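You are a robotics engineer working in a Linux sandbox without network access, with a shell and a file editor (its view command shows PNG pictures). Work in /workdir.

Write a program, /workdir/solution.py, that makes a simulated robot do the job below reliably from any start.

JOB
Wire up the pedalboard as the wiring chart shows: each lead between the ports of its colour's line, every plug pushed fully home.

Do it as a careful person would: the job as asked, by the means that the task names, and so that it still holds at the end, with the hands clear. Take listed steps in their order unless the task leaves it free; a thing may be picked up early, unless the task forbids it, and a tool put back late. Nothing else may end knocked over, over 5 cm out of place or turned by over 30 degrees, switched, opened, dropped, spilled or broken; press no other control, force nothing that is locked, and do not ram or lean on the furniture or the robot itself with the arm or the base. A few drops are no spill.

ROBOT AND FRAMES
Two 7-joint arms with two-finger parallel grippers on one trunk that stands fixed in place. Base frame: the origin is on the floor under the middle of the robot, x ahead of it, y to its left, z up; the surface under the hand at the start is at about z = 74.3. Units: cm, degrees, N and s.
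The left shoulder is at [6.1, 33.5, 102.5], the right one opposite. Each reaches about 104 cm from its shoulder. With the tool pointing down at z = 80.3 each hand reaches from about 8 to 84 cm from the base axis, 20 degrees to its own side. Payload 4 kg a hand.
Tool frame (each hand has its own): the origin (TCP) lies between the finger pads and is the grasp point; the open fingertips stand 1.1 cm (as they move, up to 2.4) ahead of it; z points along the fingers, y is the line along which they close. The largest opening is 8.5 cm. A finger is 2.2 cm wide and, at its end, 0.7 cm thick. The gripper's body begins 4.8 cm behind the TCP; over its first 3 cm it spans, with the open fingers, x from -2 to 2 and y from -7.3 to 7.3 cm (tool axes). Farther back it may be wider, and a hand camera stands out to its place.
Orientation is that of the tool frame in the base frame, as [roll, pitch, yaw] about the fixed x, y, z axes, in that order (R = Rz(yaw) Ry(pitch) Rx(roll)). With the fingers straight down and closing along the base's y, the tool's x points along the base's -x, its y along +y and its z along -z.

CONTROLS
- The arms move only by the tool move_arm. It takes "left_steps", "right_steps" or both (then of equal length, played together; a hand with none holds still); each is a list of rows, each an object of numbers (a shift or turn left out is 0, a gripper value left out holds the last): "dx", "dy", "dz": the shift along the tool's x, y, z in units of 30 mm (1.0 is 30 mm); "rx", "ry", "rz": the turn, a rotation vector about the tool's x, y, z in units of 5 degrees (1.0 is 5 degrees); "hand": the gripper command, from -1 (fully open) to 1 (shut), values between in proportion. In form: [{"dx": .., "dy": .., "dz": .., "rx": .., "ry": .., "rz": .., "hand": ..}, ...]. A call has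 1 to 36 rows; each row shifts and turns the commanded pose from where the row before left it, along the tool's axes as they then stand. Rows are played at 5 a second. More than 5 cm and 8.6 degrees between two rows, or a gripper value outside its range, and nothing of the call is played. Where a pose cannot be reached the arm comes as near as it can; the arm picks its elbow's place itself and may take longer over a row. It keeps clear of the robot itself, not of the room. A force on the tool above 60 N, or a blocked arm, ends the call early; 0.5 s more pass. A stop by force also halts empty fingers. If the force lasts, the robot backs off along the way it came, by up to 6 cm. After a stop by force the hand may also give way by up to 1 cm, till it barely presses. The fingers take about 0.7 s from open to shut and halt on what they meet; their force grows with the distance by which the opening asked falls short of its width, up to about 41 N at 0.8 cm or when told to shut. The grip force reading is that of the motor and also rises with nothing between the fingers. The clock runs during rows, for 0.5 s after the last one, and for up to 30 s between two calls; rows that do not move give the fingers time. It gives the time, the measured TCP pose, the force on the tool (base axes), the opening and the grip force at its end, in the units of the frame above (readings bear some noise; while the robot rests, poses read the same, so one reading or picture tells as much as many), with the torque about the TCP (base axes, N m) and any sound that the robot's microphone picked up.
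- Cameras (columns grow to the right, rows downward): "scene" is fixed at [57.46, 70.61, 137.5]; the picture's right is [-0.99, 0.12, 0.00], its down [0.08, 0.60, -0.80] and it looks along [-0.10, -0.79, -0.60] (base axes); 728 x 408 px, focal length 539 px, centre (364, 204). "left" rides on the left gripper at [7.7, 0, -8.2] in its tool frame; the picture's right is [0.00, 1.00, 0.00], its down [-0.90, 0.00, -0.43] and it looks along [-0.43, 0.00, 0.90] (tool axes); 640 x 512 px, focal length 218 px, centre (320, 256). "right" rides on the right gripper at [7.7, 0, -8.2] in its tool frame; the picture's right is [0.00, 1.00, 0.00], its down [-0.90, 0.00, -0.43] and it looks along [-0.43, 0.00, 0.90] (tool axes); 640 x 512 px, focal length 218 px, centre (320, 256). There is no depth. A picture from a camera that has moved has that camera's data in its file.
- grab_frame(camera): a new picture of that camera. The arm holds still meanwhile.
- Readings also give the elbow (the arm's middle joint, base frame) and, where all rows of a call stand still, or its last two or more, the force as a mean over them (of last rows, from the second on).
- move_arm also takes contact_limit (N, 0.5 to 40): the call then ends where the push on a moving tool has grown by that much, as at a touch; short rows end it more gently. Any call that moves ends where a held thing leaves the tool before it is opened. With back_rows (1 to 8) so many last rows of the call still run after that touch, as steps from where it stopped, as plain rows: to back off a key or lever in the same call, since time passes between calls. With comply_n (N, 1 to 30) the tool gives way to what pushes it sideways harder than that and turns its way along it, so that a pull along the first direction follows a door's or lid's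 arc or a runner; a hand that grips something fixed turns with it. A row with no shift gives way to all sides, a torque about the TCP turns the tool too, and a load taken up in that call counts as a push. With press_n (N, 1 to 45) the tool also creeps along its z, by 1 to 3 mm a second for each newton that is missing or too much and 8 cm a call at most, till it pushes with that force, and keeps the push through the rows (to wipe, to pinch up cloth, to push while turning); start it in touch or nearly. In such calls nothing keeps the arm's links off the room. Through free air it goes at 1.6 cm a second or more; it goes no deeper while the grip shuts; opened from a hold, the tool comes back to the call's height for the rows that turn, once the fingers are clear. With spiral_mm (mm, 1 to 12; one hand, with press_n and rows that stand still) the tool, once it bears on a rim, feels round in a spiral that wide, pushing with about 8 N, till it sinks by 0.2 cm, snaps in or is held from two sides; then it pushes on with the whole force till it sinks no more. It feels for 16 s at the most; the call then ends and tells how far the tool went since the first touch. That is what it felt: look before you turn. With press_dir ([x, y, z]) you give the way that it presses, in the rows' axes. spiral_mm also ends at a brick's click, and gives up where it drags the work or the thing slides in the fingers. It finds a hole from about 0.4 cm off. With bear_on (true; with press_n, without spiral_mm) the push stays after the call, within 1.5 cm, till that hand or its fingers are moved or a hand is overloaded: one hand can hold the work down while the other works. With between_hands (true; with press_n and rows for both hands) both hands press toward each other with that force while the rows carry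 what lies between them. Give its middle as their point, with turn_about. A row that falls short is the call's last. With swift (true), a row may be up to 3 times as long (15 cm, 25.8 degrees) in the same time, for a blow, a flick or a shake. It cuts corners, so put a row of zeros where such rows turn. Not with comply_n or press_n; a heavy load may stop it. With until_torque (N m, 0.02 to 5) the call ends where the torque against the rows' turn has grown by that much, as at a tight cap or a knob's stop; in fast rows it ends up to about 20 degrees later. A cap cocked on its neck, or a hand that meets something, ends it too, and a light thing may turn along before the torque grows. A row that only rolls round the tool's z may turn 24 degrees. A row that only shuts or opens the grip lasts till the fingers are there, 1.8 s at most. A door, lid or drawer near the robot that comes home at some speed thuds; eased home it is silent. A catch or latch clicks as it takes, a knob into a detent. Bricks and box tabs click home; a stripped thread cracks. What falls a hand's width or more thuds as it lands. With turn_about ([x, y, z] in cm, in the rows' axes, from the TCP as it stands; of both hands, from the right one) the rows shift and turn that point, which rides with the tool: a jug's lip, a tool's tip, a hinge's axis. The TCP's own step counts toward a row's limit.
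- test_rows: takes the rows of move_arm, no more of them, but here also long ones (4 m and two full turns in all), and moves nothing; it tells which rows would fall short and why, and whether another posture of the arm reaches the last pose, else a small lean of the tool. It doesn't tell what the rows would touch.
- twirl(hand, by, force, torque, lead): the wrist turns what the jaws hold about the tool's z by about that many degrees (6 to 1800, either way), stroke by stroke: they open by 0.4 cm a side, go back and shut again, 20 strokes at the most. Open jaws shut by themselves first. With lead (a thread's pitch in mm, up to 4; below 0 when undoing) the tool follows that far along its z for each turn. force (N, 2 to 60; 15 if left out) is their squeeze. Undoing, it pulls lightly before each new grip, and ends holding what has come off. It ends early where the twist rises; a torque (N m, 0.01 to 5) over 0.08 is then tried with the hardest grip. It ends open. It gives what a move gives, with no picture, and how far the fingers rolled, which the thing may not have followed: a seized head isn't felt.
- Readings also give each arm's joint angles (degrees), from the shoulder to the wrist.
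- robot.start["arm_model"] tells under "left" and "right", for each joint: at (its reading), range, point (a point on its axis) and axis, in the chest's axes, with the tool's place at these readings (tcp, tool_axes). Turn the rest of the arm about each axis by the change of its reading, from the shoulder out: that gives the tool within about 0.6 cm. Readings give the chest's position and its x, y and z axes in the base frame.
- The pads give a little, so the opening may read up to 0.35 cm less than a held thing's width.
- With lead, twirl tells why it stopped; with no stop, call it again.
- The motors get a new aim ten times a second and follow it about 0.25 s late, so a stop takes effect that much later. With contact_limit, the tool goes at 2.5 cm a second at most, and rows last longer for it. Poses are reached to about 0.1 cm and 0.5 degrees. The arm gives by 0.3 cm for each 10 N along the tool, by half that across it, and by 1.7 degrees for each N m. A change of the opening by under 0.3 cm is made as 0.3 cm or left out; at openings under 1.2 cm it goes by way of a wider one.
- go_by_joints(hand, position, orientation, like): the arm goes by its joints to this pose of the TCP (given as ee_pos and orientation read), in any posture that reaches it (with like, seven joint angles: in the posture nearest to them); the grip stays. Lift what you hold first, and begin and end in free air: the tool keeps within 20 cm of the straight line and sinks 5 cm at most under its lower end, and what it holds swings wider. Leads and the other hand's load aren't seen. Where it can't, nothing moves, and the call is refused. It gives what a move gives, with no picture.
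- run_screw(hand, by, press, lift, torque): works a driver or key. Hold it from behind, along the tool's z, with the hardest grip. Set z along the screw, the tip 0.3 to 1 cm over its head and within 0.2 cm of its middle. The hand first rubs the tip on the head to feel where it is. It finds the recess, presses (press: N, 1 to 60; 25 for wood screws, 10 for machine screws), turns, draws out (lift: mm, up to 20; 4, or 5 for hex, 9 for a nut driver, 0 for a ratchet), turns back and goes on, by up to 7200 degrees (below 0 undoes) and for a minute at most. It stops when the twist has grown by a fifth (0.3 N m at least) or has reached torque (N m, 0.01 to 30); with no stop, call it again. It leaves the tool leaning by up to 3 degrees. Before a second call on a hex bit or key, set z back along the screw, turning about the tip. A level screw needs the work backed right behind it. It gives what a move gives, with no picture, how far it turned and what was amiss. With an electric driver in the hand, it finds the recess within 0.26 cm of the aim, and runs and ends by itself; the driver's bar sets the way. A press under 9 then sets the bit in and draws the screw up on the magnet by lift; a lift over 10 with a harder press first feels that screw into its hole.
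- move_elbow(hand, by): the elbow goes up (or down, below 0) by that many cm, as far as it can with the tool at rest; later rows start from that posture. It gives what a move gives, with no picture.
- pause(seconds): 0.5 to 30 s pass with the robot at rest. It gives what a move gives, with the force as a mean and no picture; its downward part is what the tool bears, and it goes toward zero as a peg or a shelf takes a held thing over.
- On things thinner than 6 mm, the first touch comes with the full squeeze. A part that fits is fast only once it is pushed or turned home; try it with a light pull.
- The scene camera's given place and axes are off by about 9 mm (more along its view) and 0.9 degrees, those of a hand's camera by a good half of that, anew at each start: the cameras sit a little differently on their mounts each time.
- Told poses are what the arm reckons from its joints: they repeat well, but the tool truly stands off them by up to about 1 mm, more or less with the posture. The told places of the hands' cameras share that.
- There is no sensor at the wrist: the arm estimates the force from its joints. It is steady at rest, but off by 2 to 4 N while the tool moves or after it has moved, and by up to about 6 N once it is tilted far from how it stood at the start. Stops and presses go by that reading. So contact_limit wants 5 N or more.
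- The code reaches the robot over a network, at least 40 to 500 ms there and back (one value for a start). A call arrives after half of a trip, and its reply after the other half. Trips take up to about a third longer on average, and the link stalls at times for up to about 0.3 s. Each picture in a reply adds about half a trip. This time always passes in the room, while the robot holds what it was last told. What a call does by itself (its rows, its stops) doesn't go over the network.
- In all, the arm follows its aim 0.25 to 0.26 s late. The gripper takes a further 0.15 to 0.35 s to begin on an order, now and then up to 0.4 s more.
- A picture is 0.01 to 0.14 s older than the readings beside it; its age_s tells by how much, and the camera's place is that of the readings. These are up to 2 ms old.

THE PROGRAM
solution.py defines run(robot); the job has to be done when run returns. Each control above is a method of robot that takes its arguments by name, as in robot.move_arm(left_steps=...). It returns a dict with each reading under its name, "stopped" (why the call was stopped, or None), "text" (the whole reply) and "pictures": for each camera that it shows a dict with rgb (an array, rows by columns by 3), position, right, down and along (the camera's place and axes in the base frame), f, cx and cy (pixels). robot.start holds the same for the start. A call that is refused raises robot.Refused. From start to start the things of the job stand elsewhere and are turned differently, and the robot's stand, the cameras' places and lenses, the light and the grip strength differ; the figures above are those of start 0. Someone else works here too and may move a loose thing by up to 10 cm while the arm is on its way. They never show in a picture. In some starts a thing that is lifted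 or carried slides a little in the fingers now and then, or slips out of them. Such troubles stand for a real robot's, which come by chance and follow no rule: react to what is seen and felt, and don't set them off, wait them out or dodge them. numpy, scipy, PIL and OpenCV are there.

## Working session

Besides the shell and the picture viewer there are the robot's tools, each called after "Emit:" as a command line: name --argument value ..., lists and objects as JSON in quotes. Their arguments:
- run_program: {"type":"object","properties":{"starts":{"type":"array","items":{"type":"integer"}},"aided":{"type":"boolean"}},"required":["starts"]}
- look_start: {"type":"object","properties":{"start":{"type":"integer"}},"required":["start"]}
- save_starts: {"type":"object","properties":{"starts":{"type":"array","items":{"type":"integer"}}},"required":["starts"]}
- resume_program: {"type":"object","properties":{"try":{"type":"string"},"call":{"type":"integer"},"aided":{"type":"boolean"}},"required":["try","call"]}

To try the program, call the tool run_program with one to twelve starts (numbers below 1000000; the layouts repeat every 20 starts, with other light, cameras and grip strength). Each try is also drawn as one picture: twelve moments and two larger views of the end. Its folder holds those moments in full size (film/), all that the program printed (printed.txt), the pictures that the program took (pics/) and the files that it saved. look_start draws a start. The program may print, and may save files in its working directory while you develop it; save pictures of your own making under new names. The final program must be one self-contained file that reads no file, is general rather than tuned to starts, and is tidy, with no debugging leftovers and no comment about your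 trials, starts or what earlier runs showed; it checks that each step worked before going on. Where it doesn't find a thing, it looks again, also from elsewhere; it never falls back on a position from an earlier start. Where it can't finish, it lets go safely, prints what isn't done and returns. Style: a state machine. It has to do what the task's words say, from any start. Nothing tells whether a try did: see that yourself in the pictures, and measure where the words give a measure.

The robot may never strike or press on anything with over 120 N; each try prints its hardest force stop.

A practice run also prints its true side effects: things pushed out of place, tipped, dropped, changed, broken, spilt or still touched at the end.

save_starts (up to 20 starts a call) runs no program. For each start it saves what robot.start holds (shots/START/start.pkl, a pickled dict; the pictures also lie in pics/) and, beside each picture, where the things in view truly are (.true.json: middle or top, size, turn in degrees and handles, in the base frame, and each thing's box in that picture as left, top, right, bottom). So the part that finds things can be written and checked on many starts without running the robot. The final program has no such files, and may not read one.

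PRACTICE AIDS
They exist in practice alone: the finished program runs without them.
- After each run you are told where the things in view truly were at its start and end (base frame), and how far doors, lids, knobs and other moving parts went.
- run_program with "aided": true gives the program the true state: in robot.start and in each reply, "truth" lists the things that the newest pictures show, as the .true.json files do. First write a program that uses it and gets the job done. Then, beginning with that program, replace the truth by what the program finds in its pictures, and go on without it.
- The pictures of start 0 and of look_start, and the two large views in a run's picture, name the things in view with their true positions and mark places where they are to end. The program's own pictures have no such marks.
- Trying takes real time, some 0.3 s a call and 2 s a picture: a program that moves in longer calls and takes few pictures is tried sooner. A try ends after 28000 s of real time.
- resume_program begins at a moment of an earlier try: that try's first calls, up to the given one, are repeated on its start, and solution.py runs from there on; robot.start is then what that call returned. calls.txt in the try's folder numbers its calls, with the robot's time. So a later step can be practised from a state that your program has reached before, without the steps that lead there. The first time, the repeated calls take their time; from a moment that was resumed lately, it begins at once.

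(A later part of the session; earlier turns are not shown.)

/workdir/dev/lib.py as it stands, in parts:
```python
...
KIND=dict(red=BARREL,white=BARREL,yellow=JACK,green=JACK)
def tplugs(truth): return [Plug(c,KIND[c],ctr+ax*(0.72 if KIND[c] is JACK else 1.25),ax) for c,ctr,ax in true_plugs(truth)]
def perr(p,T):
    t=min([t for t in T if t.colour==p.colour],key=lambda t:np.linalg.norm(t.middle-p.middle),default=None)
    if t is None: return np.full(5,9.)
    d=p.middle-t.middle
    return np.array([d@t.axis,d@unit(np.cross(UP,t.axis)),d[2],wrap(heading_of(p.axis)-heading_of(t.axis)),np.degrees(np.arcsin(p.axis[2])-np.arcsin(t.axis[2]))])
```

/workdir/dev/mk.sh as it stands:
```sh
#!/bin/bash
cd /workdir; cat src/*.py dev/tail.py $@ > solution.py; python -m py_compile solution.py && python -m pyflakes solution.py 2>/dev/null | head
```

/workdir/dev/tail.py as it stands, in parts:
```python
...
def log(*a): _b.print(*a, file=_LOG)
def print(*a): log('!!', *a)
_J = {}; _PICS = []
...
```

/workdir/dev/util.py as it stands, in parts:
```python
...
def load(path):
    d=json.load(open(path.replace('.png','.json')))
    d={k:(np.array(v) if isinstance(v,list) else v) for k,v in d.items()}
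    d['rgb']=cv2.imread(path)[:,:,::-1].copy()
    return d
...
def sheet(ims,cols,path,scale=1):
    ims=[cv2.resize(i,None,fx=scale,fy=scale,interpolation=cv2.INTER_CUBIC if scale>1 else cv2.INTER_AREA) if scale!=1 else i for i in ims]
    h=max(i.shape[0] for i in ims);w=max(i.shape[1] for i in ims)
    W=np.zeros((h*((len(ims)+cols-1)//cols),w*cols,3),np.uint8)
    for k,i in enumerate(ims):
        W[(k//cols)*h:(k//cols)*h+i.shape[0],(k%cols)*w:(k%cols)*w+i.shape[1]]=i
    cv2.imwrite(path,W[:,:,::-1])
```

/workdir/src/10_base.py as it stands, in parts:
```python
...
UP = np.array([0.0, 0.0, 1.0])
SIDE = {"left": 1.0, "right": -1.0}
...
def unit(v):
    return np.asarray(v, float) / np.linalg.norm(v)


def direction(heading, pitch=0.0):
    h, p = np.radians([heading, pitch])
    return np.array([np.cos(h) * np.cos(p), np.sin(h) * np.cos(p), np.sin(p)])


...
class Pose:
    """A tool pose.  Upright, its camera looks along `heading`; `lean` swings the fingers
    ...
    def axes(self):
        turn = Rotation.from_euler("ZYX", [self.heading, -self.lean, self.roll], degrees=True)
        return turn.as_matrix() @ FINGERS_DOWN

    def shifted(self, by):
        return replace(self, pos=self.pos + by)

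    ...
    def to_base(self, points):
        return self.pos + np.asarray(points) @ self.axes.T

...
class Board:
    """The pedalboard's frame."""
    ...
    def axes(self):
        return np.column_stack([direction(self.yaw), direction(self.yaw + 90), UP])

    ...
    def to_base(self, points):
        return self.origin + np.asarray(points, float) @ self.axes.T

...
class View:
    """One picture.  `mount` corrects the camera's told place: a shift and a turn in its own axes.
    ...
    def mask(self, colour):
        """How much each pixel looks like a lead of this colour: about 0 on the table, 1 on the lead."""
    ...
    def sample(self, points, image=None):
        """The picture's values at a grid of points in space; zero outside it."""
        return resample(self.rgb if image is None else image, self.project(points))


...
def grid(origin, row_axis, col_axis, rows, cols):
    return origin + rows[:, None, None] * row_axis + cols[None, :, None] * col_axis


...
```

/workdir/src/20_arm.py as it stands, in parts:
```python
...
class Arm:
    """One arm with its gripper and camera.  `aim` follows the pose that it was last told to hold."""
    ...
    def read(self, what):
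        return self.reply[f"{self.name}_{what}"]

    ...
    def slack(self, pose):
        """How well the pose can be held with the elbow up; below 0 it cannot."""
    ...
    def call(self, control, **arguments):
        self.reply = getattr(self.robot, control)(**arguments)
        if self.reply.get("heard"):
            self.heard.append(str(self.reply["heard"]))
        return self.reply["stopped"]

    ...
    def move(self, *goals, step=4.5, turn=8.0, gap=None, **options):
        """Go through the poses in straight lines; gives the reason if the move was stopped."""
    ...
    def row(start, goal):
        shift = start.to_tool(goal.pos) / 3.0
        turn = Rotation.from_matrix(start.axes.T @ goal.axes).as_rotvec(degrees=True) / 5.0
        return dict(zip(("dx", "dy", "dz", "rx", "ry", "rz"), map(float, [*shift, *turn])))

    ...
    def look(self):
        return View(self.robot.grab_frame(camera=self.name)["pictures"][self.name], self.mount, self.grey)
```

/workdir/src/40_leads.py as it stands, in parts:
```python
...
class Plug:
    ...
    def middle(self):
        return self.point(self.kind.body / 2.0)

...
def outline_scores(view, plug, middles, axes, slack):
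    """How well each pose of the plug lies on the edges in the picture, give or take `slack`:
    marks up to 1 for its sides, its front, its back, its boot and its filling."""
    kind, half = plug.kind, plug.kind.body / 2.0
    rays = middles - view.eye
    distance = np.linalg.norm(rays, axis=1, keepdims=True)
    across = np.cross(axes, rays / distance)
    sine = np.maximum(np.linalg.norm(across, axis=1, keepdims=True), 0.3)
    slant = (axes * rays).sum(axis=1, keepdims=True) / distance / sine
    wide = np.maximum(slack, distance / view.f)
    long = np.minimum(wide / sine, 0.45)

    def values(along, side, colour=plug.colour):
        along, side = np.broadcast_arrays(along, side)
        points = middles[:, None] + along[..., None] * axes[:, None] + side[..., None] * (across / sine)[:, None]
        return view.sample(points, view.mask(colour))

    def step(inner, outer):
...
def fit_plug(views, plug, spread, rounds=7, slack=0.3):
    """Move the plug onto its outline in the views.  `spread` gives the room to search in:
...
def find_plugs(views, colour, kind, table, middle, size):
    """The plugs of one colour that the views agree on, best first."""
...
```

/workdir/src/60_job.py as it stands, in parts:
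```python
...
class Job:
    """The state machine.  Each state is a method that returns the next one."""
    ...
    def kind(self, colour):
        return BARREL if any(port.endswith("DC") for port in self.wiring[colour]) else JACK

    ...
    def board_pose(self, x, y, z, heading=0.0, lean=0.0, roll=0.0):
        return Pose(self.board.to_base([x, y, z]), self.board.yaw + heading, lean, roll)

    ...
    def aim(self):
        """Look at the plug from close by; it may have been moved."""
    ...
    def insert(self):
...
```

View /workdir/runs/009_start14/film.png

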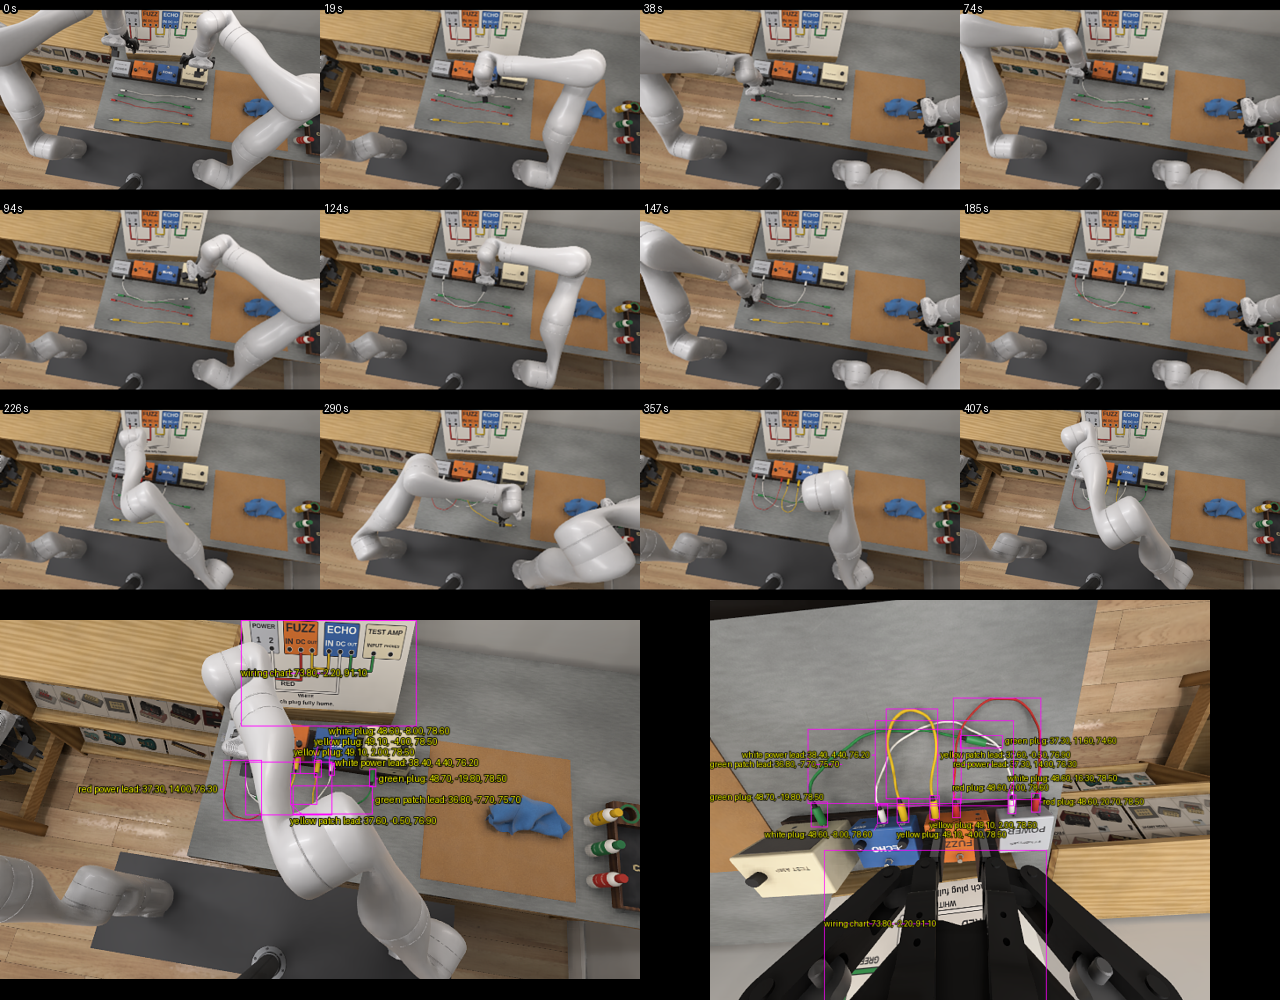

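```bash
cd /workdir; sed -n '/STATE aim/,/STATE survey/p' runs/009_start14/log.txt | grep -v 'pic\|STATE' | cut -c1-150 | awk 'NR<=34 || NR>=66' | grep -v "t[0-9]* .* gap 2.39" | head -75; sed -n 28,32p runs/009_start11/calls.txt | cut -c1-400; head -c 1500 runs/009_start11/printed.txt
```

```text
    32 l 15  t47 [-5.2  21.65  4.98] h95 l-0 r0 F [0.7 1.6 1.3] gap 2.4  
    34 l 2  t48 [-11.17  21.05   4.98] h95 l-0 r-0 F [ 2.5  0.7 -0.5] gap 2.4  
  grasp left w[-7.81 17.11 -3.88] h91 p-1 s1.00 heading 91 gap 2.2 -> POWER 2
    36 l 3  t50 [-7.79 16.82  1.97] h91 l0 r0 F [-0.6 -0.2  0.7] gap 2.12  
    37 l 6 {'cont': 6.0} t52 [-7.89 16.81 -1.37] h91 l0 r0 F [1.  2.2 1.7] gap 2.12  
    38 l 12 {'cont': 5.0} t55 [-7.8  16.84 -2.03] h91 l-0 r0 F [1.2 1.  1.3] gap 2.12  stopped in row 12 (left hand): the force on the tool changed by
    39 l 1  t56 [-7.83 16.85 -1.92] h91 l-0 r0 F [0.3 0.2 0.6] gap 2.12  
    40 l 1  t57 [-7.82 16.84 -1.9 ] h91 l-0 r0 F [1.6 0.8 2.6] gap 1.16  
    41 l 1 {'cont': 9.0} t58 [-7.82 16.76  0.08] h91 l-0 r0 F [-0.1  0.3 -0.6] gap 1.16  
    43 l 20 {'cont': 9.0} t66 [-4.04 17.27  1.83] h0 l0 r-0 F [0.  0.2 1. ] gap 1.16  
    45 l 1  t67 [-3.04 17.3   1.88] h0 l0 r-0 F [-2.   0.2 -0.3] gap 1.16  
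    46 l 11 {'cont': 6.0} t70 [-2.28 17.23  1.97] h-0 l-0 r0 F [-2.   1.6 -1.1] gap 1.16  stopped in row 9 (left hand): the force on the tool changed 
!! missed the port POWER 2
    48 l 3 {'pres': 15.0, 'spir': 4.0} t74 [-1.4  17.27  2.07] h-1 l-3 r-0 F [-2.2  1.8 -0.2] gap 1.16 snap stopped in row 3 (left hand): it sank and 
    49 l 8 {'cont': 20.0} t76 [-1.37 17.27  2.09] h-1 l-4 r0 F [-15.5   3.1   5.6] gap 1.16  
    50 l 1  t77 [-1.37 17.27  2.09] h-1 l-4 r0 F [-14.    3.1   5.3] gap 1.16  
    51 l 1  t79 [-1.38 17.27  2.08] h-1 l-4 r0 F [-1.4  2.  -0.4] gap 1.8  
    52 l 1  t80 [-0.53 17.2   6.07] h-1 l-3 r-0 F [ 1.1 -0.3 -0.5] gap 1.8  
    59 r 11  t92 [ -8.97 -24.55   4.97] h-75 l0 r0 F [ 0.9 -1.4  1.4] gap 8.53  
    61 r 3  t94 [ -3.12 -22.95  12.96] h-75 l0 r0 F [-0.9  0.7  0.5] gap 8.53  
  grasp right w[ -7.18 -19.68  -3.7 ] h-74 p7 s0.99 heading -74 gap 2.2 -> ECHO DC
    63 r 5  t97 [ -7.21 -19.43   2.02] h-74 l0 r0 F [ 1.1  0.4 -0.2] gap 2.2  
    64 r 6 {'cont': 6.0} t99 [ -7.17 -19.46  -1.31] h-74 l0 r0 F [0.7 0.7 1.6] gap 2.2  
    65 r 12 {'cont': 5.0} t102 [ -7.15 -19.49  -2.08] h-74 l0 r0 F [-0.9  0.3  2.1] gap 2.2  stopped in row 12 (right hand): the force on the tool cha
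    66 r 1  t104 [ -7.26 -19.51  -2.05] h-74 l0 r0 F [0.3 0.  1.6] gap 2.2  
    67 r 1  t105 [ -7.28 -19.49  -2.03] h-74 l0 r0 F [0.9 0.6 0.9] gap 1.16  
    68 r 1 {'cont': 9.0} t106 [ -7.3  -19.48  -0.  ] h-74 l0 r0 F [-0.1 -0.6 -1.4] gap 1.16  
    70 r 17 {'cont': 9.0} t117 [-4.14 -6.97  1.85] h-0 l-0 r0 F [0.  0.7 1.3] gap 1.16  
    72 r 1  t118 [-3.09 -7.02  1.81] h-0 l-0 r0 F [-0.7  0.9  0.4] gap 1.16  
    73 r 11 {'cont': 6.0} t120 [-2.29 -6.98  1.92] h-0 l-0 r0 F [-0.8 -0.2  0.9] gap 1.16  stopped in row 9 (right hand): the force on the tool change
!! missed the port ECHO DC
    75 r 3 {'pres': 15.0, 'spir': 4.0} t124 [-1.44 -6.97  1.98] h-0 l-2 r-0 F [-0.8  0.3  0.2] gap 1.16 snap stopped in row 3 (right hand): it sank an
    76 r 8 {'cont': 20.0} t126 [-1.41 -6.96  2.  ] h0 l-3 r-1 F [-12.7  -2.9   5.9] gap 1.16  
    77 r 1  t127 [-1.42 -6.96  1.99] h0 l-3 r-0 F [-11.   -2.4   5.5] gap 1.16  
    127 r 11 {'cont': 6.0} t217 [-2.4   7.01  2.02] h-0 l-0 r-0 F [-1.6 -0.6  1.8] gap 1.16  stopped in row 7 (right hand): the force on the tool chan
!! missed the port FUZZ DC
    129 r 3 {'pres': 15.0, 'spir': 4.0} t220 [-1.38  7.04  2.03] h-0 l-2 r-1 F [-0.8  0.2  1.5] gap 1.16 snap stopped in row 3 (right hand): it sank a
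    130 r 7 {'cont': 20.0} t222 [-1.36  7.04  2.05] h-0 l-3 r-1 F [-10.8  -2.7   4.5] gap 1.16  
    131 r 1  t223 [-1.36  7.05  2.05] h-0 l-3 r-1 F [-10.8  -2.6   4.5] gap 1.16  
    132 r 1  t225 [-1.37  7.04  2.05] h-0 l-3 r-1 F [-0.2 -0.2  1.5] gap 1.8  
    133 r 1  t226 [-0.66  7.07  6.06] h-0 l-2 r-1 F [-1.   1.7  1.5] gap 1.8  
    139 r 14  t234 [-28.07  12.03   4.97] h-85 l0 r0 F [-1.5  0.   0.6] gap 2.4  
    141 r 2  t235 [-22.08  12.53   4.89] h-85 l0 r-0 F [-0.5  0.4  1.1] gap 2.4  
  grasp right y[-25.52  17.04  -3.78] h95 p11 s0.97 heading -85 gap 2.4 -> FUZZ OUT
    143 r 3  t237 [-25.51  16.58   1.9 ] h-85 l0 r0 F [-1.7  0.1  1.5] gap 2.4  
    144 r 6 {'cont': 6.0} t239 [-25.51  16.58  -1.44] h-85 l-0 r0 F [1.2 0.9 1.5] gap 2.4  
    145 r 12 {'cont': 5.0} t242 [-25.55  16.62  -2.08] h-85 l-0 r0 F [ 1.2 -1.1  2.8] gap 2.4  stopped in row 11 (right hand): the force on the tool c
    146 r 1  t242 [-25.54  16.65  -1.96] h-85 l-0 r0 F [ 0.6 -0.3  0.4] gap 2.4  
    147 r 1  t244 [-25.55  16.65  -1.96] h-85 l-0 r0 F [0.4 1.2 1.9] gap 1.36  
    148 r 1 {'cont': 9.0} t245 [-25.51  16.58  -0.01] h-85 l-0 r0 F [-0.3 -0.5  0. ] gap 1.36  
    150 r 20 {'cont': 9.0} t259 [-6.69  3.05  1.7 ] h-180 l0 r-0 F [0.7 0.6 1.1] gap 1.32  
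    152 r 1  t260 [-5.71  3.12  1.72] h-180 l0 r-0 F [-1.   1.1  1.6] gap 1.32  
    153 r 24 {'cont': 6.0} t262 [-5.04  3.02  1.77] h-180 l0 r-0 F [ 0.6 -0.4  2.1] gap 1.28  stopped in row 7 (right hand): the force on the tool cha
!! missed the port FUZZ OUT
    155 r 3 {'pres': 15.0, 'spir': 4.0} t266 [-3.31  3.05  1.89] h-180 l2 r1 F [-1.2 -0.8  3.2] gap 1.28  stopped in row 3 (right hand): it sank and b
    156 r 19 {'cont': 20.0} t270 [-2.25  3.08  1.84] h-180 l2 r1 F [-16.8  -4.2   5. ] gap 1.28 snap 
    157 r 1  t271 [-2.25  3.08  1.84] h-180 l2 r1 F [-16.8  -4.2   5. ] gap 1.28  
    158 r 1  t272 [-2.25  3.09  1.85] h-180 l2 r1 F [-1.8  0.3  0.9] gap 1.96  
    159 r 1  t273 [-1.42  3.15  5.81] h-180 l2 r1 F [0.4 0.9 0.8] gap 1.96  
    166 l 20  t290 [-19.66 -17.61   4.75] h94 l-0 r0 F [-0.2 -0.7 -0.8] gap 2.4  
    168 l 2  t291 [-25.66 -18.06   4.79] h94 l-0 r0 F [ 0.   0.9 -0.4] gap 2.4  
  grasp left y[-22.16 -22.93  -3.85] h-87 p10 s0.97 heading 93 gap 2.4 -> ECHO IN
    170 l 3  t293 [-22.3  -22.48   1.7 ] h92 l0 r0 F [-0.6  1.  -0.2] gap 2.4  
    171 l 6 {'cont': 6.0} t295 [-22.35 -22.35  -1.6 ] h92 l0 r0 F [-0.1 -0.1  2.7] gap 2.4  
    172 l 12 {'cont': 5.0} t298 [-22.28 -22.37  -2.01] h92 l0 r0 F [-0.2  1.1  1.8] gap 2.4  stopped in row 10 (left hand): the force on the tool chan
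    173 l 1  t298 [-22.29 -22.39  -1.92] h92 l0 r0 F [0.2 1.1 0.4] gap 2.4  
    174 l 1  t300 [-22.28 -22.4   -1.89] h92 l-0 r0 F [0.  1.2 0.4] gap 1.36  
    175 l 1 {'cont': 9.0} t302 [-22.33 -22.41  -0.06] h92 l0 r0 F [ 0.2  0.4 -1.2] gap 1.36  
    177 l 19 {'cont': 9.0} t316 [-6.95 -3.    1.65] h180 l0 r0 F [0.6 0.4 2.4] gap 1.36  
    179 l 1  t317 [-5.91 -3.05  1.68] h180 l0 r0 F [-1.6 -0.1  2. ] gap 1.36  
    180 l 24 {'cont': 6.0} t320 [-5.2  -3.02  1.75] h180 l-0 r0 F [-1.4 -0.2 -0.3] gap 1.36  stopped in row 9 (left hand): the force on the tool chang
!! missed the port ECHO IN
    182 l 3 {'pres': 15.0, 'spir': 4.0} t324 [-3.4  -3.07  2.06] h180 l1 r-1 F [-2.7 -0.8 -0.6] gap 1.36  stopped in row 3 (left hand): it sank and be
    183 l 20 {'cont': 20.0} t328 [-2.23 -3.09  1.97] h180 l2 r-1 F [-15.3   1.5   4.6] gap 1.36 snap 
    184 l 1  t329 [-2.23 -3.09  1.97] h180 l2 r-1 F [-15.4   1.5   4.7] gap 1.36  
28 47.3 s move_arm
29 47.5 s grab_frame
30 49.5 s move_arm
31 50.6 s move_arm
32 51.5 s move_arm
seated 0 setbacks 6 t 64.5
```

```bash
cd /workdir; ls runs/009_start11/film; python - <<'E'
import cv2,glob,sys
sys.path.insert(0,'dev'); from util import sheet
fs=sorted(glob.glob('runs/009_start11/film/*'))
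sheet([cv2.imread(f)[:,:,::-1] for f in (fs[2],fs[6],fs[9])],3,'/tmp/m0.png',0.7)
E
```

```text
00_0s.png
01_5s.png
02_13s.png
03_20s.png
04_29s.png
05_35s.png
06_41s.png
07_47s.png
08_52s.png
09_58s.png
10_63s.png
11_65s.png
```

View /tmp/m0.png

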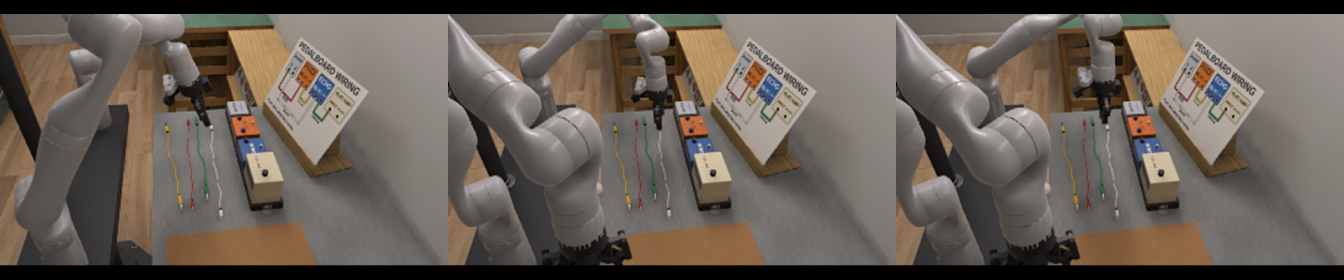

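```bash
cd /workdir; cat >> dev/lib.py <<'E'
from util import load
def pics(run):
    if not os.path.isdir(run): run=sorted(glob.glob(f'/workdir/runs/{run}'))[-1]
    P=pickle.load(open(run+'/pics.pkl','rb')); fs=[f for f in sorted(glob.glob(run+'/pics/*.png'),key=lambda f:int(os.path.basename(f).split('_')[0])) if not os.path.basename(f).startswith('000')]
    fs=fs[len(fs)-len(P):]
    for e,f in zip(P,fs):
        e['file']=f; e['pose']=Pose(*e['pose']); e['board']=e['board'] and Board(*e['board'])
        if e['held']: e['held']=Plug(e['held'][0],KIND[e['held'][0]],*e['held'][1:3])
    return P
def view(e): return View(load(e['file']),e['mount'],e['grey'])
def u8(im,g=0.75): return (255*np.clip(im/255.,0,1)**g).astype(np.uint8)
def label(im,t): im=np.ascontiguousarray(im); cv2.putText(im,t,(3,14),0,.45,(255,255,0),1); return im
E
cat > dev/a7.py <<'E'
exec(open('/workdir/dev/lib.py').read())
P=pics(sys.argv[1]); ims=[]
for e in P:
    if e['tag'] in sys.argv[2:]:
        v=view(e); im=cv2.resize(u8(v.rgb[200:420,275:365][::-1,::-1]),None,fx=2,fy=2,interpolation=cv2.INTER_CUBIC)
        ims.append(label(im,'%d %s'%(e['call'],e['tag'])))
sheet(ims,11,'/tmp/m0.png')
E
python dev/a7.py 009_start14 carry line_up insert;  sed -n '/grasp right g.*AMP/,/did not/p' runs/009_start14/log.txt | tail -9 | cut -c1-130
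```

```text
    pic 203
    204 r 19 {'cont': 9.0} t366 [ -6.79 -18.77   1.72] h-0 l0 r0 F [ 2.1 -0.1  2.5] gap 1.32  
STATE line_up
    pic 205
STATE insert
    206 r 1  t367 [ -5.78 -18.75   1.73] h-0 l0 r0 F [-1.5 -0.2  1. ] gap 1.32  
    207 r 24 {'cont': 6.0} t371 [ -4.04 -18.8    1.77] h-0 l-0 r0 F [-0.2  1.1  1.1] gap 1.32  stopped in row 15 (right hand): the
    208 r 26 {'cont': 20.0} t376 [ -2.59 -18.79   1.75] h0 l-1 r0 F [-0.5  0.9  2. ] gap 1.32  stopped in row 25 (right hand): the
!! insert: the plug did not snap into AMP INPUT
```

View /tmp/m0.png

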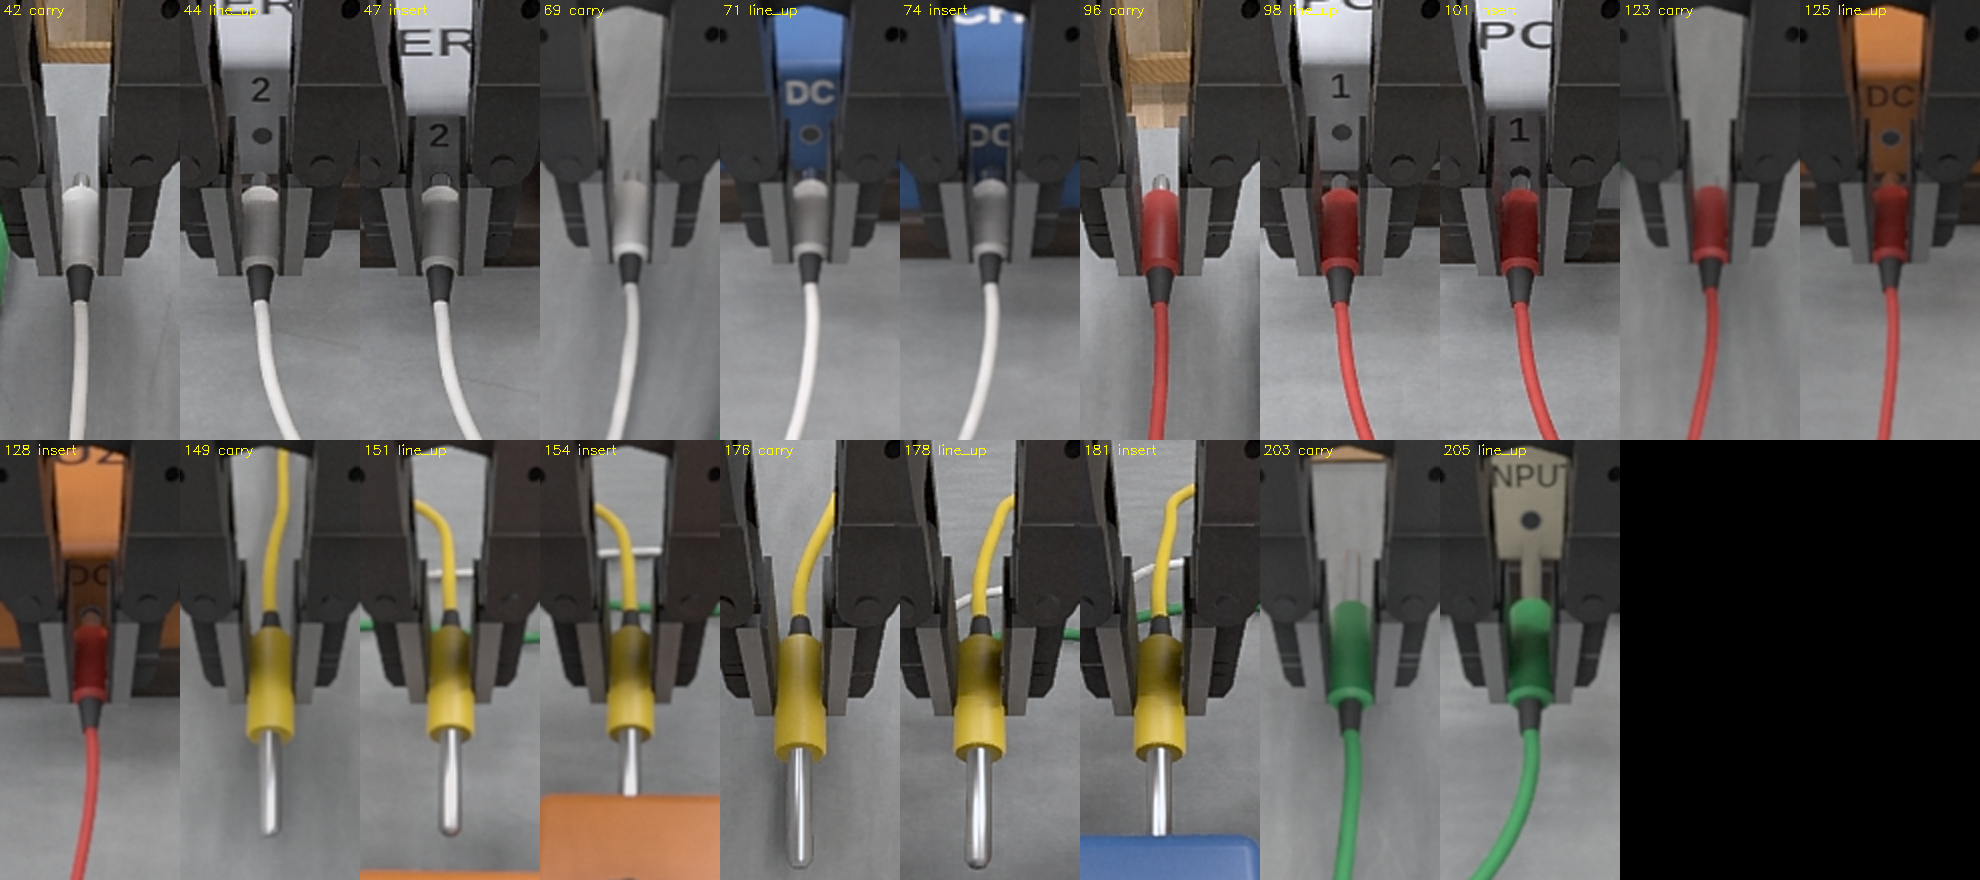

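```bash
cd /workdir; cat > dev/res.py <<'E'
# usage: res.py RUN CALL [state] -> writes /tmp/res.py (dev tail part that restores the job's state)
exec(open('/workdir/dev/lib.py').read())
import base64
P=pics(sys.argv[1]); call=int(sys.argv[2]); state=sys.argv[3] if len(sys.argv)>3 else 'survey'
before=[e for e in P if e['call']<=call+1]; after=[e for e in P if e['call']>call] or before[-1:]
last={e['hand']:e for e in P if e['tag'] not in('calibrate','find_board')}
for e in before:
    if e['tag'] not in('calibrate','find_board'): last[e['hand']]=e
S=dict(board=([float(x) for x in after[0]['board'].origin],float(after[0]['board'].yaw)),seated=sorted(after[0]['seated']),hand=before[-1]['hand'],
       cam={h:([float(x) for x in e['mount']],[float(x) for x in e['grey']*np.ones(3)]) for h,e in last.items()})
open('/tmp/res.py','w').write(f'''
_S={S!r}
_ai0=Arm.__init__
def _ai(self,robot,name):
    robot.start.setdefault('arm_model',{{n:dict(point=[0,[6.1,33.5*s,0.0]]) for n,s in SIDE.items()}})
    _ai0(self,robot,name)
Arm.__init__=_ai
def _prep(self):
    self.board=Board(np.array(_S['board'][0]),_S['board'][1]); self.seated=set(_S['seated']); _J['n']={call}
    self.wiring={{"white": ("POWER 2", "ECHO DC"), "red": ("POWER 1", "FUZZ DC"), "yellow": ("FUZZ OUT", "ECHO IN"), "green": ("ECHO OUT", "AMP INPUT")}}
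    for a in self.arms:
        if a.name in _S['cam']: a.mount,a.grey=map(np.array,_S['cam'][a.name])
        if a.name==_S['hand']: self.arm=a
    return getattr(self,{state!r})
Job.prepare=_prep
''')
print(S['seated'],S['hand'])
E
python dev/res.py 009_start11 28 exp; cat > /tmp/x.py <<'E'
def exp(self):
    a=self.arm; log(a.reply['text'])
    goal=self.board_pose(-14,-14,19,5); log(a.slack(goal))
    log(a.robot.test_rows(left_steps=[a.row(a.aim,goal)])['text'])
    a.move(goal); log(a.reply['text'])
Job.exp=exp
E
dev/mk.sh /tmp/res.py /tmp/x.py
```

```text
[] left
```

Emit:
resume_program --try "009_start11" --call 28

```text
start 11: the program ran to its end; ended at 49 s after 2 calls; force stops 0; side effects: none; picture: runs/010_start11/film.png
truly, at the start (base frame, cm): yellow patch lead middle [35.2, 5.8, 74.3]; yellow plug middle [33.6, 26.1, 74.6], turned 12.0 degrees; yellow plug middle [37.1, -14.5, 74.6], turned 25.0 degrees; green patch lead middle [46.1, 9.2, 74.3]; green plug middle [46.2, 29.6, 74.6], turned 11.0 degrees; green plug middle [46.1, -11.2, 74.6], turned 7.0 degrees; red power lead middle [41.6, 6.7, 74.3]; red plug middle [42.8, 29.1, 74.6], turned 70.0 degrees; red plug middle [40.8, -15.6, 74.6], turned 8.0 degrees; white power lead middle [50.7, 1.7, 74.3]; white plug middle [52.0, 24.1, 74.6], turned 10.0 degrees; white plug middle [49.7, -20.6, 74.6], turned 5.0 degrees; blue duster middle [53.4, -53.1, 76.4], its own corners [[57.3, -51.2, 74.4], [50.9, -43.4, 74.4], [59.6, -52.8, 76.7], [49.6, -64.9, 74.4]], 22% lying open
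truly, at the end (base frame, cm): yellow patch lead middle [35.2, 5.8, 74.3]; yellow plug middle [33.6, 26.1, 74.6], turned 12.0 degrees; yellow plug middle [37.1, -14.5, 74.6], turned 25.0 degrees; green patch lead middle [46.1, 9.2, 74.3]; green plug middle [46.2, 29.6, 74.6], turned 11.0 degrees; green plug middle [46.1, -11.2, 74.6], turned 7.0 degrees; red power lead middle [41.6, 6.7, 74.3]; red plug middle [42.8, 29.1, 74.6], turned 70.0 degrees; red plug middle [40.8, -15.6, 74.6], turned 8.0 degrees; white power lead middle [50.7, 1.7, 74.3]; white plug middle [52.0, 24.1, 74.6], turned 10.0 degrees; white plug middle [49.7, -20.6, 74.6], turned 5.0 degrees; cleaner bottle middle [38.5, -73.4, 79.4], turned -90.0 degrees; polish bottle middle [47.0, -73.4, 79.4], turned -90.0 degrees; blue duster middle [53.4, -53.1, 76.4], its own corners [[57.3, -51.2, 74.4], [50.9, -43.4, 74.4], [59.6, -52.8, 76.7], [49.6, -64.9, 74.4]], 22% lying open; fret oil bottle middle [55.5, -73.4, 79.4], turned -90.0 degrees
seated 0 setbacks 0 t 49.3
```

```bash
cd /workdir; d=$(ls -dt runs/* | head -1); echo $d; cut -c1-900 $d/log.txt
```

```text
runs/010_start11
STATE _prep
STATE exp
time: 47.3
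left_ee_pos: [51.71, 17.1, 97.59]
left_orientation: [-179.8, -0.2, -175.0]
left_force: [1.0, 1.0, 0.1]
left_wrist_torque: [-0.18, 0.19, -0.02]
left_finger_gap: 2.39
left_grip_force: 0.0
left_joint angles: [157.1, -49.6, 98.8, 85.8, 48.8, 86.0, 116.8]
left_elbow: [35.69, 44.09, 130.19]
right_ee_pos: [30.01, -54.96, 104.22]
right_orientation: [179.9, 0.0, 100.1]
right_force: [0.8, -1.6, 2.7]
right_wrist_torque: [0.14, 0.09, -0.05]
right_finger_gap: 8.51
right_grip_force: 0.1
right_joint angles: [-64.2, 4.3, -23.0, 103.2, 1.7, 72.7, 140.8]
right_elbow: [6.7, -35.91, 144.49]
left joints allow a turn about the tool's z of: [70.0, -320.0]
chest position: [0.0, -0.01, 102.47]
chest axes: [[1.0, 0.0, 0.0], [0.0, 1.0, 0.0], [0.0, 0.0, 1.0]]
11.327118610397264
left hand would fall short: row 1 (row 1: joint 1 at its end (1 is at the shoulder); short by 9.4 cm and 0.0 degrees; another posture of the arm reaches the last pose)
    29 l 6  t49 [-11.51  -4.95  18.98] h5 l-0 r-0 F [ 1.3  0.4 -0.6] gap 2.39  
time: 49.3
left_ee_pos: [48.23, 4.15, 97.46]
left_orientation: [-179.9, -0.2, -174.9]
left_force: [1.3, 0.4, -0.6]
left_wrist_torque: [-0.08, 0.34, -0.04]
left_finger_gap: 2.39
left_grip_force: 0.1
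left_joint angles: [175.3, -57.5, 91.5, 79.9, 57.6, 94.1, 98.9]
left_elbow: [41.11, 34.69, 125.59]
left hand out of reach, approached as far as the arm can: row 4 (row 4: joint 1 at its end (1 is at the shoulder); short by 1.8 cm and 0.0 degrees)
right_ee_pos: [30.02, -54.97, 104.22]
right_orientation: [179.9, 0.0, 100.0]
right_force: [0.3, -1.5, 2.5]
right_wrist_torque: [0.24, 0.09, 0.08]
right_finger_gap: 8.51
right_grip_force: 0.0
right_joint angles: [-64.2, 4.3, -23.0, 103.2, 1.7, 72.7, 140.8]
right_elbow: [6.7, -35.91, 144.49]
left joints allow a turn about the tool's z of: [80.0, -270.0]
chest position: [0.0, -0.01, 102.47]
chest axes: [[1.0, 0.0, 0.0], [0.0, 1.0, 0.0], [0.0, 0.0, 1.0]]
```

```bash
cd /workdir; sed -n '/grasp right g.*AMP/,/STATE carry/p' runs/009_start14/log.txt | tail -3 | cut -c1-100; python dev/res.py 009_start14 201 exp; cat > /tmp/x.py <<'E'
def exp(self):
    a=self.arm; L=self.arms[0]
    L.move(self.board_pose(-6,14,24,40))
    L.look()
    a.move(a.aim.shifted(2*UP),contact_limit=9.)
    for x,y,z,h in ((-17,-30,1,-110),(-23,-38,1,-120),(-30,-46,1,-125),(-36,-52,2,-125),(-20,-32,6,-60),(-9,-19,4,0)):
        a.move(self.board_pose(x,y,z,h),step=2.,contact_limit=9.); L.look()
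Job.exp=exp
E
dev/mk.sh /tmp/res.py /tmp/x.py; cat >> dev/lib.py <<'E'
def ortho(e,cell=0.13,x=(3,-38),y=(33,-50)):
    b=e['board']; return u8(view(e).sample(grid(b.to_base([0,0,-4.1]),b.axes[:,0],b.axes[:,1],np.arange(*x,-cell),np.arange(*y,-cell))))
E
cat > dev/o.py <<'E'
exec(open('/workdir/dev/lib.py').read())
# o.py RUN COLS CELL tag|call...
P=pics(sys.argv[1]); w=sys.argv[4:]
sheet([label(ortho(e,float(sys.argv[3])),'%d %s'%(e['call'],e['tag'])) for e in P if e['tag'] in w or str(e['call']) in w],int(sys.argv[2]),'/tmp/m0.png')
E
```

```text
    200 r 1  t356 [-11.99 -20.46  -1.96] h-91 l-0 r0 F [1.1 1.4 0.6] gap 2.36  
    201 r 1  t357 [-11.99 -20.46  -1.96] h-91 l-0 r0 F [1.4 1.1 1. ] gap 1.36  
STATE carry
['ECHO DC', 'ECHO IN', 'FUZZ DC', 'FUZZ OUT', 'POWER 1', 'POWER 2'] right
```

Emit:
resume_program --try "009_start14" --call 201

```text
start 14: the program ran to its end; ended at 387 s after 15 calls; force stops 0; side effects: pb green lead b is still touched; picture: runs/011_start14/film.png
truly, at the start (base frame, cm): yellow patch lead middle [26.0, -3.0, 74.3]; yellow plug middle [24.2, 17.3, 74.6], turned 13.0 degrees; yellow plug middle [28.1, -23.3, 74.6], turned 26.0 degrees; green patch lead middle [38.2, -2.7, 74.3]; green plug middle [38.7, 17.7, 74.6], turned 10.0 degrees; green plug middle [37.8, -23.1, 74.6], turned 6.0 degrees; red power lead middle [34.2, -1.9, 74.3]; red plug middle [35.3, 20.4, 74.6], turned 70.0 degrees; red plug middle [33.3, -24.3, 74.6], turned 8.0 degrees; white power lead middle [42.7, -6.2, 74.3]; white plug middle [42.0, 16.2, 74.6], turned 16.0 degrees; white plug middle [43.6, -28.5, 74.6], turned 10.0 degrees; wiring chart middle [73.8, -2.2, 91.1], turned -84.0 degrees
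truly, at the end (base frame, cm): yellow patch lead middle [37.6, -0.4, 76.9]; yellow plug middle [49.1, 2.0, 78.5], turned 90.0 degrees; yellow plug middle [49.1, -4.0, 78.5], turned 91.0 degrees; green patch lead middle [31.5, -12.4, 76.6]; green plug middle [40.2, 1.5, 74.7], turned 136.0 degrees; green plug middle [42.4, -20.1, 80.6], turned 89.0 degrees; red power lead middle [37.3, 14.0, 76.3]; red plug middle [48.6, 20.7, 78.5], turned -39.0 degrees; red plug middle [48.6, 6.0, 78.6], turned 171.0 degrees; white power lead middle [38.5, 4.4, 76.2]; white plug middle [48.6, 16.3, 78.5], turned -65.0 degrees; white plug middle [48.6, -8.0, 78.6], turned 143.0 degrees; wiring chart middle [73.8, -2.2, 91.1], turned -84.0 degrees; blue duster middle [43.3, -63.1, 76.4], its own corners [[47.3, -61.2, 74.4], [40.9, -53.4, 74.4], [49.6, -62.8, 76.7], [39.5, -74.9, 74.4]], 22% lying open
seated 6 setbacks 0 t 386.9
```

```bash
cd /workdir; d=$(ls -dt runs/* | head -1); grep -v pic $d/log.txt | cut -c1-130; python dev/o.py $d 4 0.17 exp
```

```text
STATE _prep
STATE exp
    202 l 10  t360 [-6.12 14.1  24.03] h40 l-0 r0 F [ 0.6 -0.1 -0.3] gap 2.4  
    204 r 1 {'cont': 9.0} t362 [-12.05 -20.48  -0.01] h-91 l-0 r0 F [-0.2  1.1  0.9] gap 1.36  
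    205 r 6 {'cont': 9.0} t367 [-17.05 -29.98   0.96] h-110 l0 r0 F [-0.4  1.6  0.6] gap 1.36  
    207 r 6 {'cont': 9.0} t373 [-22.4  -37.34   1.06] h-119 l0 r-0 F [1.2 0.4 1.5] gap 1.32  
    209 r 6 {'cont': 9.0} t374 [-22.8  -38.07   1.11] h-120 l1 r-1 F [1.2 1.5 2.3] gap 1.32  
    211 r 10 {'cont': 9.0} t375 [-23.25 -38.85   1.23] h-120 l0 r-1 F [1.3 0.  1.6] gap 1.32  
    213 r 8 {'cont': 9.0} t379 [-19.95 -31.98   5.98] h-60 l0 r-0 F [0.6 0.  0.9] gap 1.32  
    215 r 9 {'cont': 9.0} t387 [ -8.95 -19.06   3.98] h-0 l-0 r0 F [-1.8  0.3  0.7] gap 1.32  
```

View /tmp/m0.png

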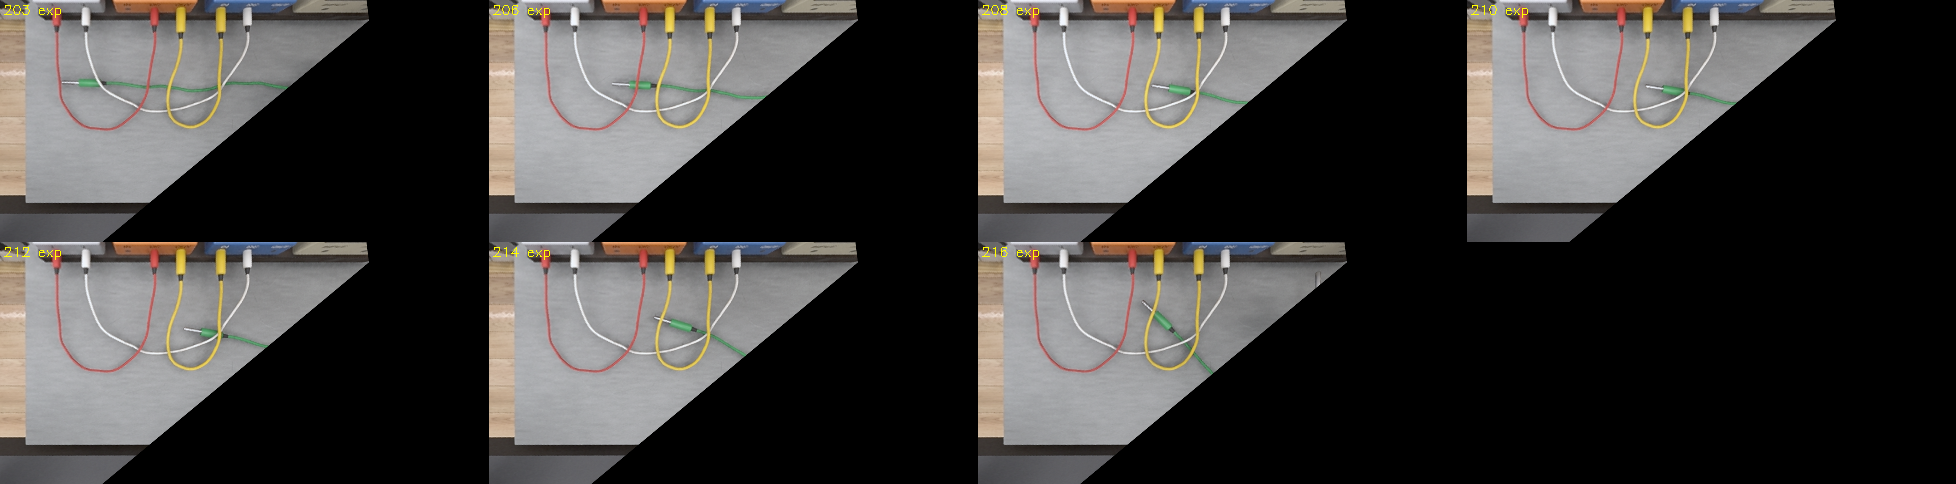

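```bash
cd /workdir; cat > dev/a8.py <<'E'
exec(open('/workdir/dev/lib.py').read())
for run in sys.argv[1:]:
    P=[e for e in pics(run) if e['tag']=='aim']
    for a,b in zip(P[::2],P[1::2]):
        V=[view(a),view(b)]; T=tplugs(a['truth']); 
        if not T: continue
        t=min(T,key=lambda t:np.linalg.norm(t.middle[:2]-(a['pose'].pos+b['pose'].pos)[:2]/2+4.5*direction(a['pose'].heading)[:2]))
        F=find_plugs(V,t.colour,t.kind,a['board'].table,t.middle,(5,5))
        if not F: print('none'); continue
        p=fit_plug(V,F[0],[0.1,0.08,0.15,2,3],slack=0.15)
        print(a['call'],t.colour,perr(F[0],T),perr(p,T),'%.2f'%p.score, ['%.2f'%f.score for f in F[1:]])
E
python dev/a8.py 009_start14; sed -i 's/wide = np.maximum(slack, distance \/ view.f)/wide = np.maximum(slack, 0.5 * distance \/ view.f)/' src/40_leads.py;  python dev/a8.py 009_start14
```

```text
33 white [-0.01  0.02 -0.01  1.78 -0.72] [-0.    0.02 -0.    1.39 -0.31] 1.00 []
60 white [-0.04 -0.03  0.19  2.24  7.85] [-0.07 -0.04  0.21  2.18  9.24] 0.99 ['0.48']
87 red [ 0.03 -0.04 -0.03  0.67  6.63] [ 0.03 -0.04 -0.03  0.78  7.62] 1.00 []
114 red [ 0.06 -0.05 -0.01  0.36  6.74] [ 0.06 -0.05 -0.01  0.15  7.05] 0.98 []
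140 yellow [-0.1   0.07  0.1  -0.86 11.16] [-0.1   0.06  0.1  -1.05 11.28] 0.97 []
167 yellow [ 0.03 -0.09  0.04 -0.48 10.05] [ 0.02 -0.09  0.04 -0.5  10.1 ] 0.97 []
194 green [-0.01 -0.07  0.12  0.5   2.97] [-0.01 -0.07  0.12  0.53  3.59] 0.99 []
33 white [-0.01  0.02  0.07  2.66  1.21] [-0.01  0.03  0.08  2.87  0.96] 1.00 []
60 white [-0.02 -0.03  0.15  1.8   3.88] [-0.02 -0.02  0.18  1.21  2.64] 0.99 ['0.45']
87 red [ 0.03 -0.03 -0.03  0.14  7.67] [ 0.04 -0.03 -0.04 -0.04  8.66] 0.99 []
114 red [ 0.05 -0.05  0.    0.65  6.72] [ 0.05 -0.05  0.    0.41  7.07] 0.98 []
140 yellow [-0.1   0.06  0.12 -0.1  12.39] [-0.1   0.06  0.15 -0.1  12.96] 0.97 []
167 yellow [ 0.02 -0.1   0.01  0.22  9.75] [ 0.02 -0.1   0.    0.45  9.62] 0.97 []
194 green [-0.01 -0.07  0.14  0.48  2.92] [-0.   -0.07  0.13  0.58  3.07] 0.99 []
```

```bash
cd /workdir; cat > dev/a9.py <<'E'
exec(open('/workdir/dev/lib.py').read())
P=[e for e in pics('009_start14') if e['tag']=='aim']; ims=[]
for a,b in list(zip(P[::2],P[1::2]))[2:5:2]:
    T=tplugs(a['truth']); t=min(T,key=lambda t:np.linalg.norm(t.middle[:2]-(a['pose'].pos+b['pose'].pos)[:2]/2+4.5*direction(a['pose'].heading)[:2]))
    for e in (a,b):
        v=view(e); d=unit(t.middle-v.eye); s=unit(np.cross(t.axis,d))
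        G=grid(t.middle,s,t.axis,np.arange(-1.5,1.5,0.02),np.arange(-4.5,4.5,0.02))
        im=u8(v.sample(G)); m=np.uint8(255*np.repeat(v.sample(G,v.mask(t.colour))[...,None],3,2))
        for i in (im,m):
            for y in (-1,1): cv2.line(i,(0,int(75+50*y*t.kind.radius)),(450,int(75+50*y*t.kind.radius)),(0,255,255),1)
            ims.append(label(i,'%.2f'%(d@t.axis)))
sheet(ims,4,'/tmp/m0.png')
E
python dev/a9.py
```

```text
(no output)
```

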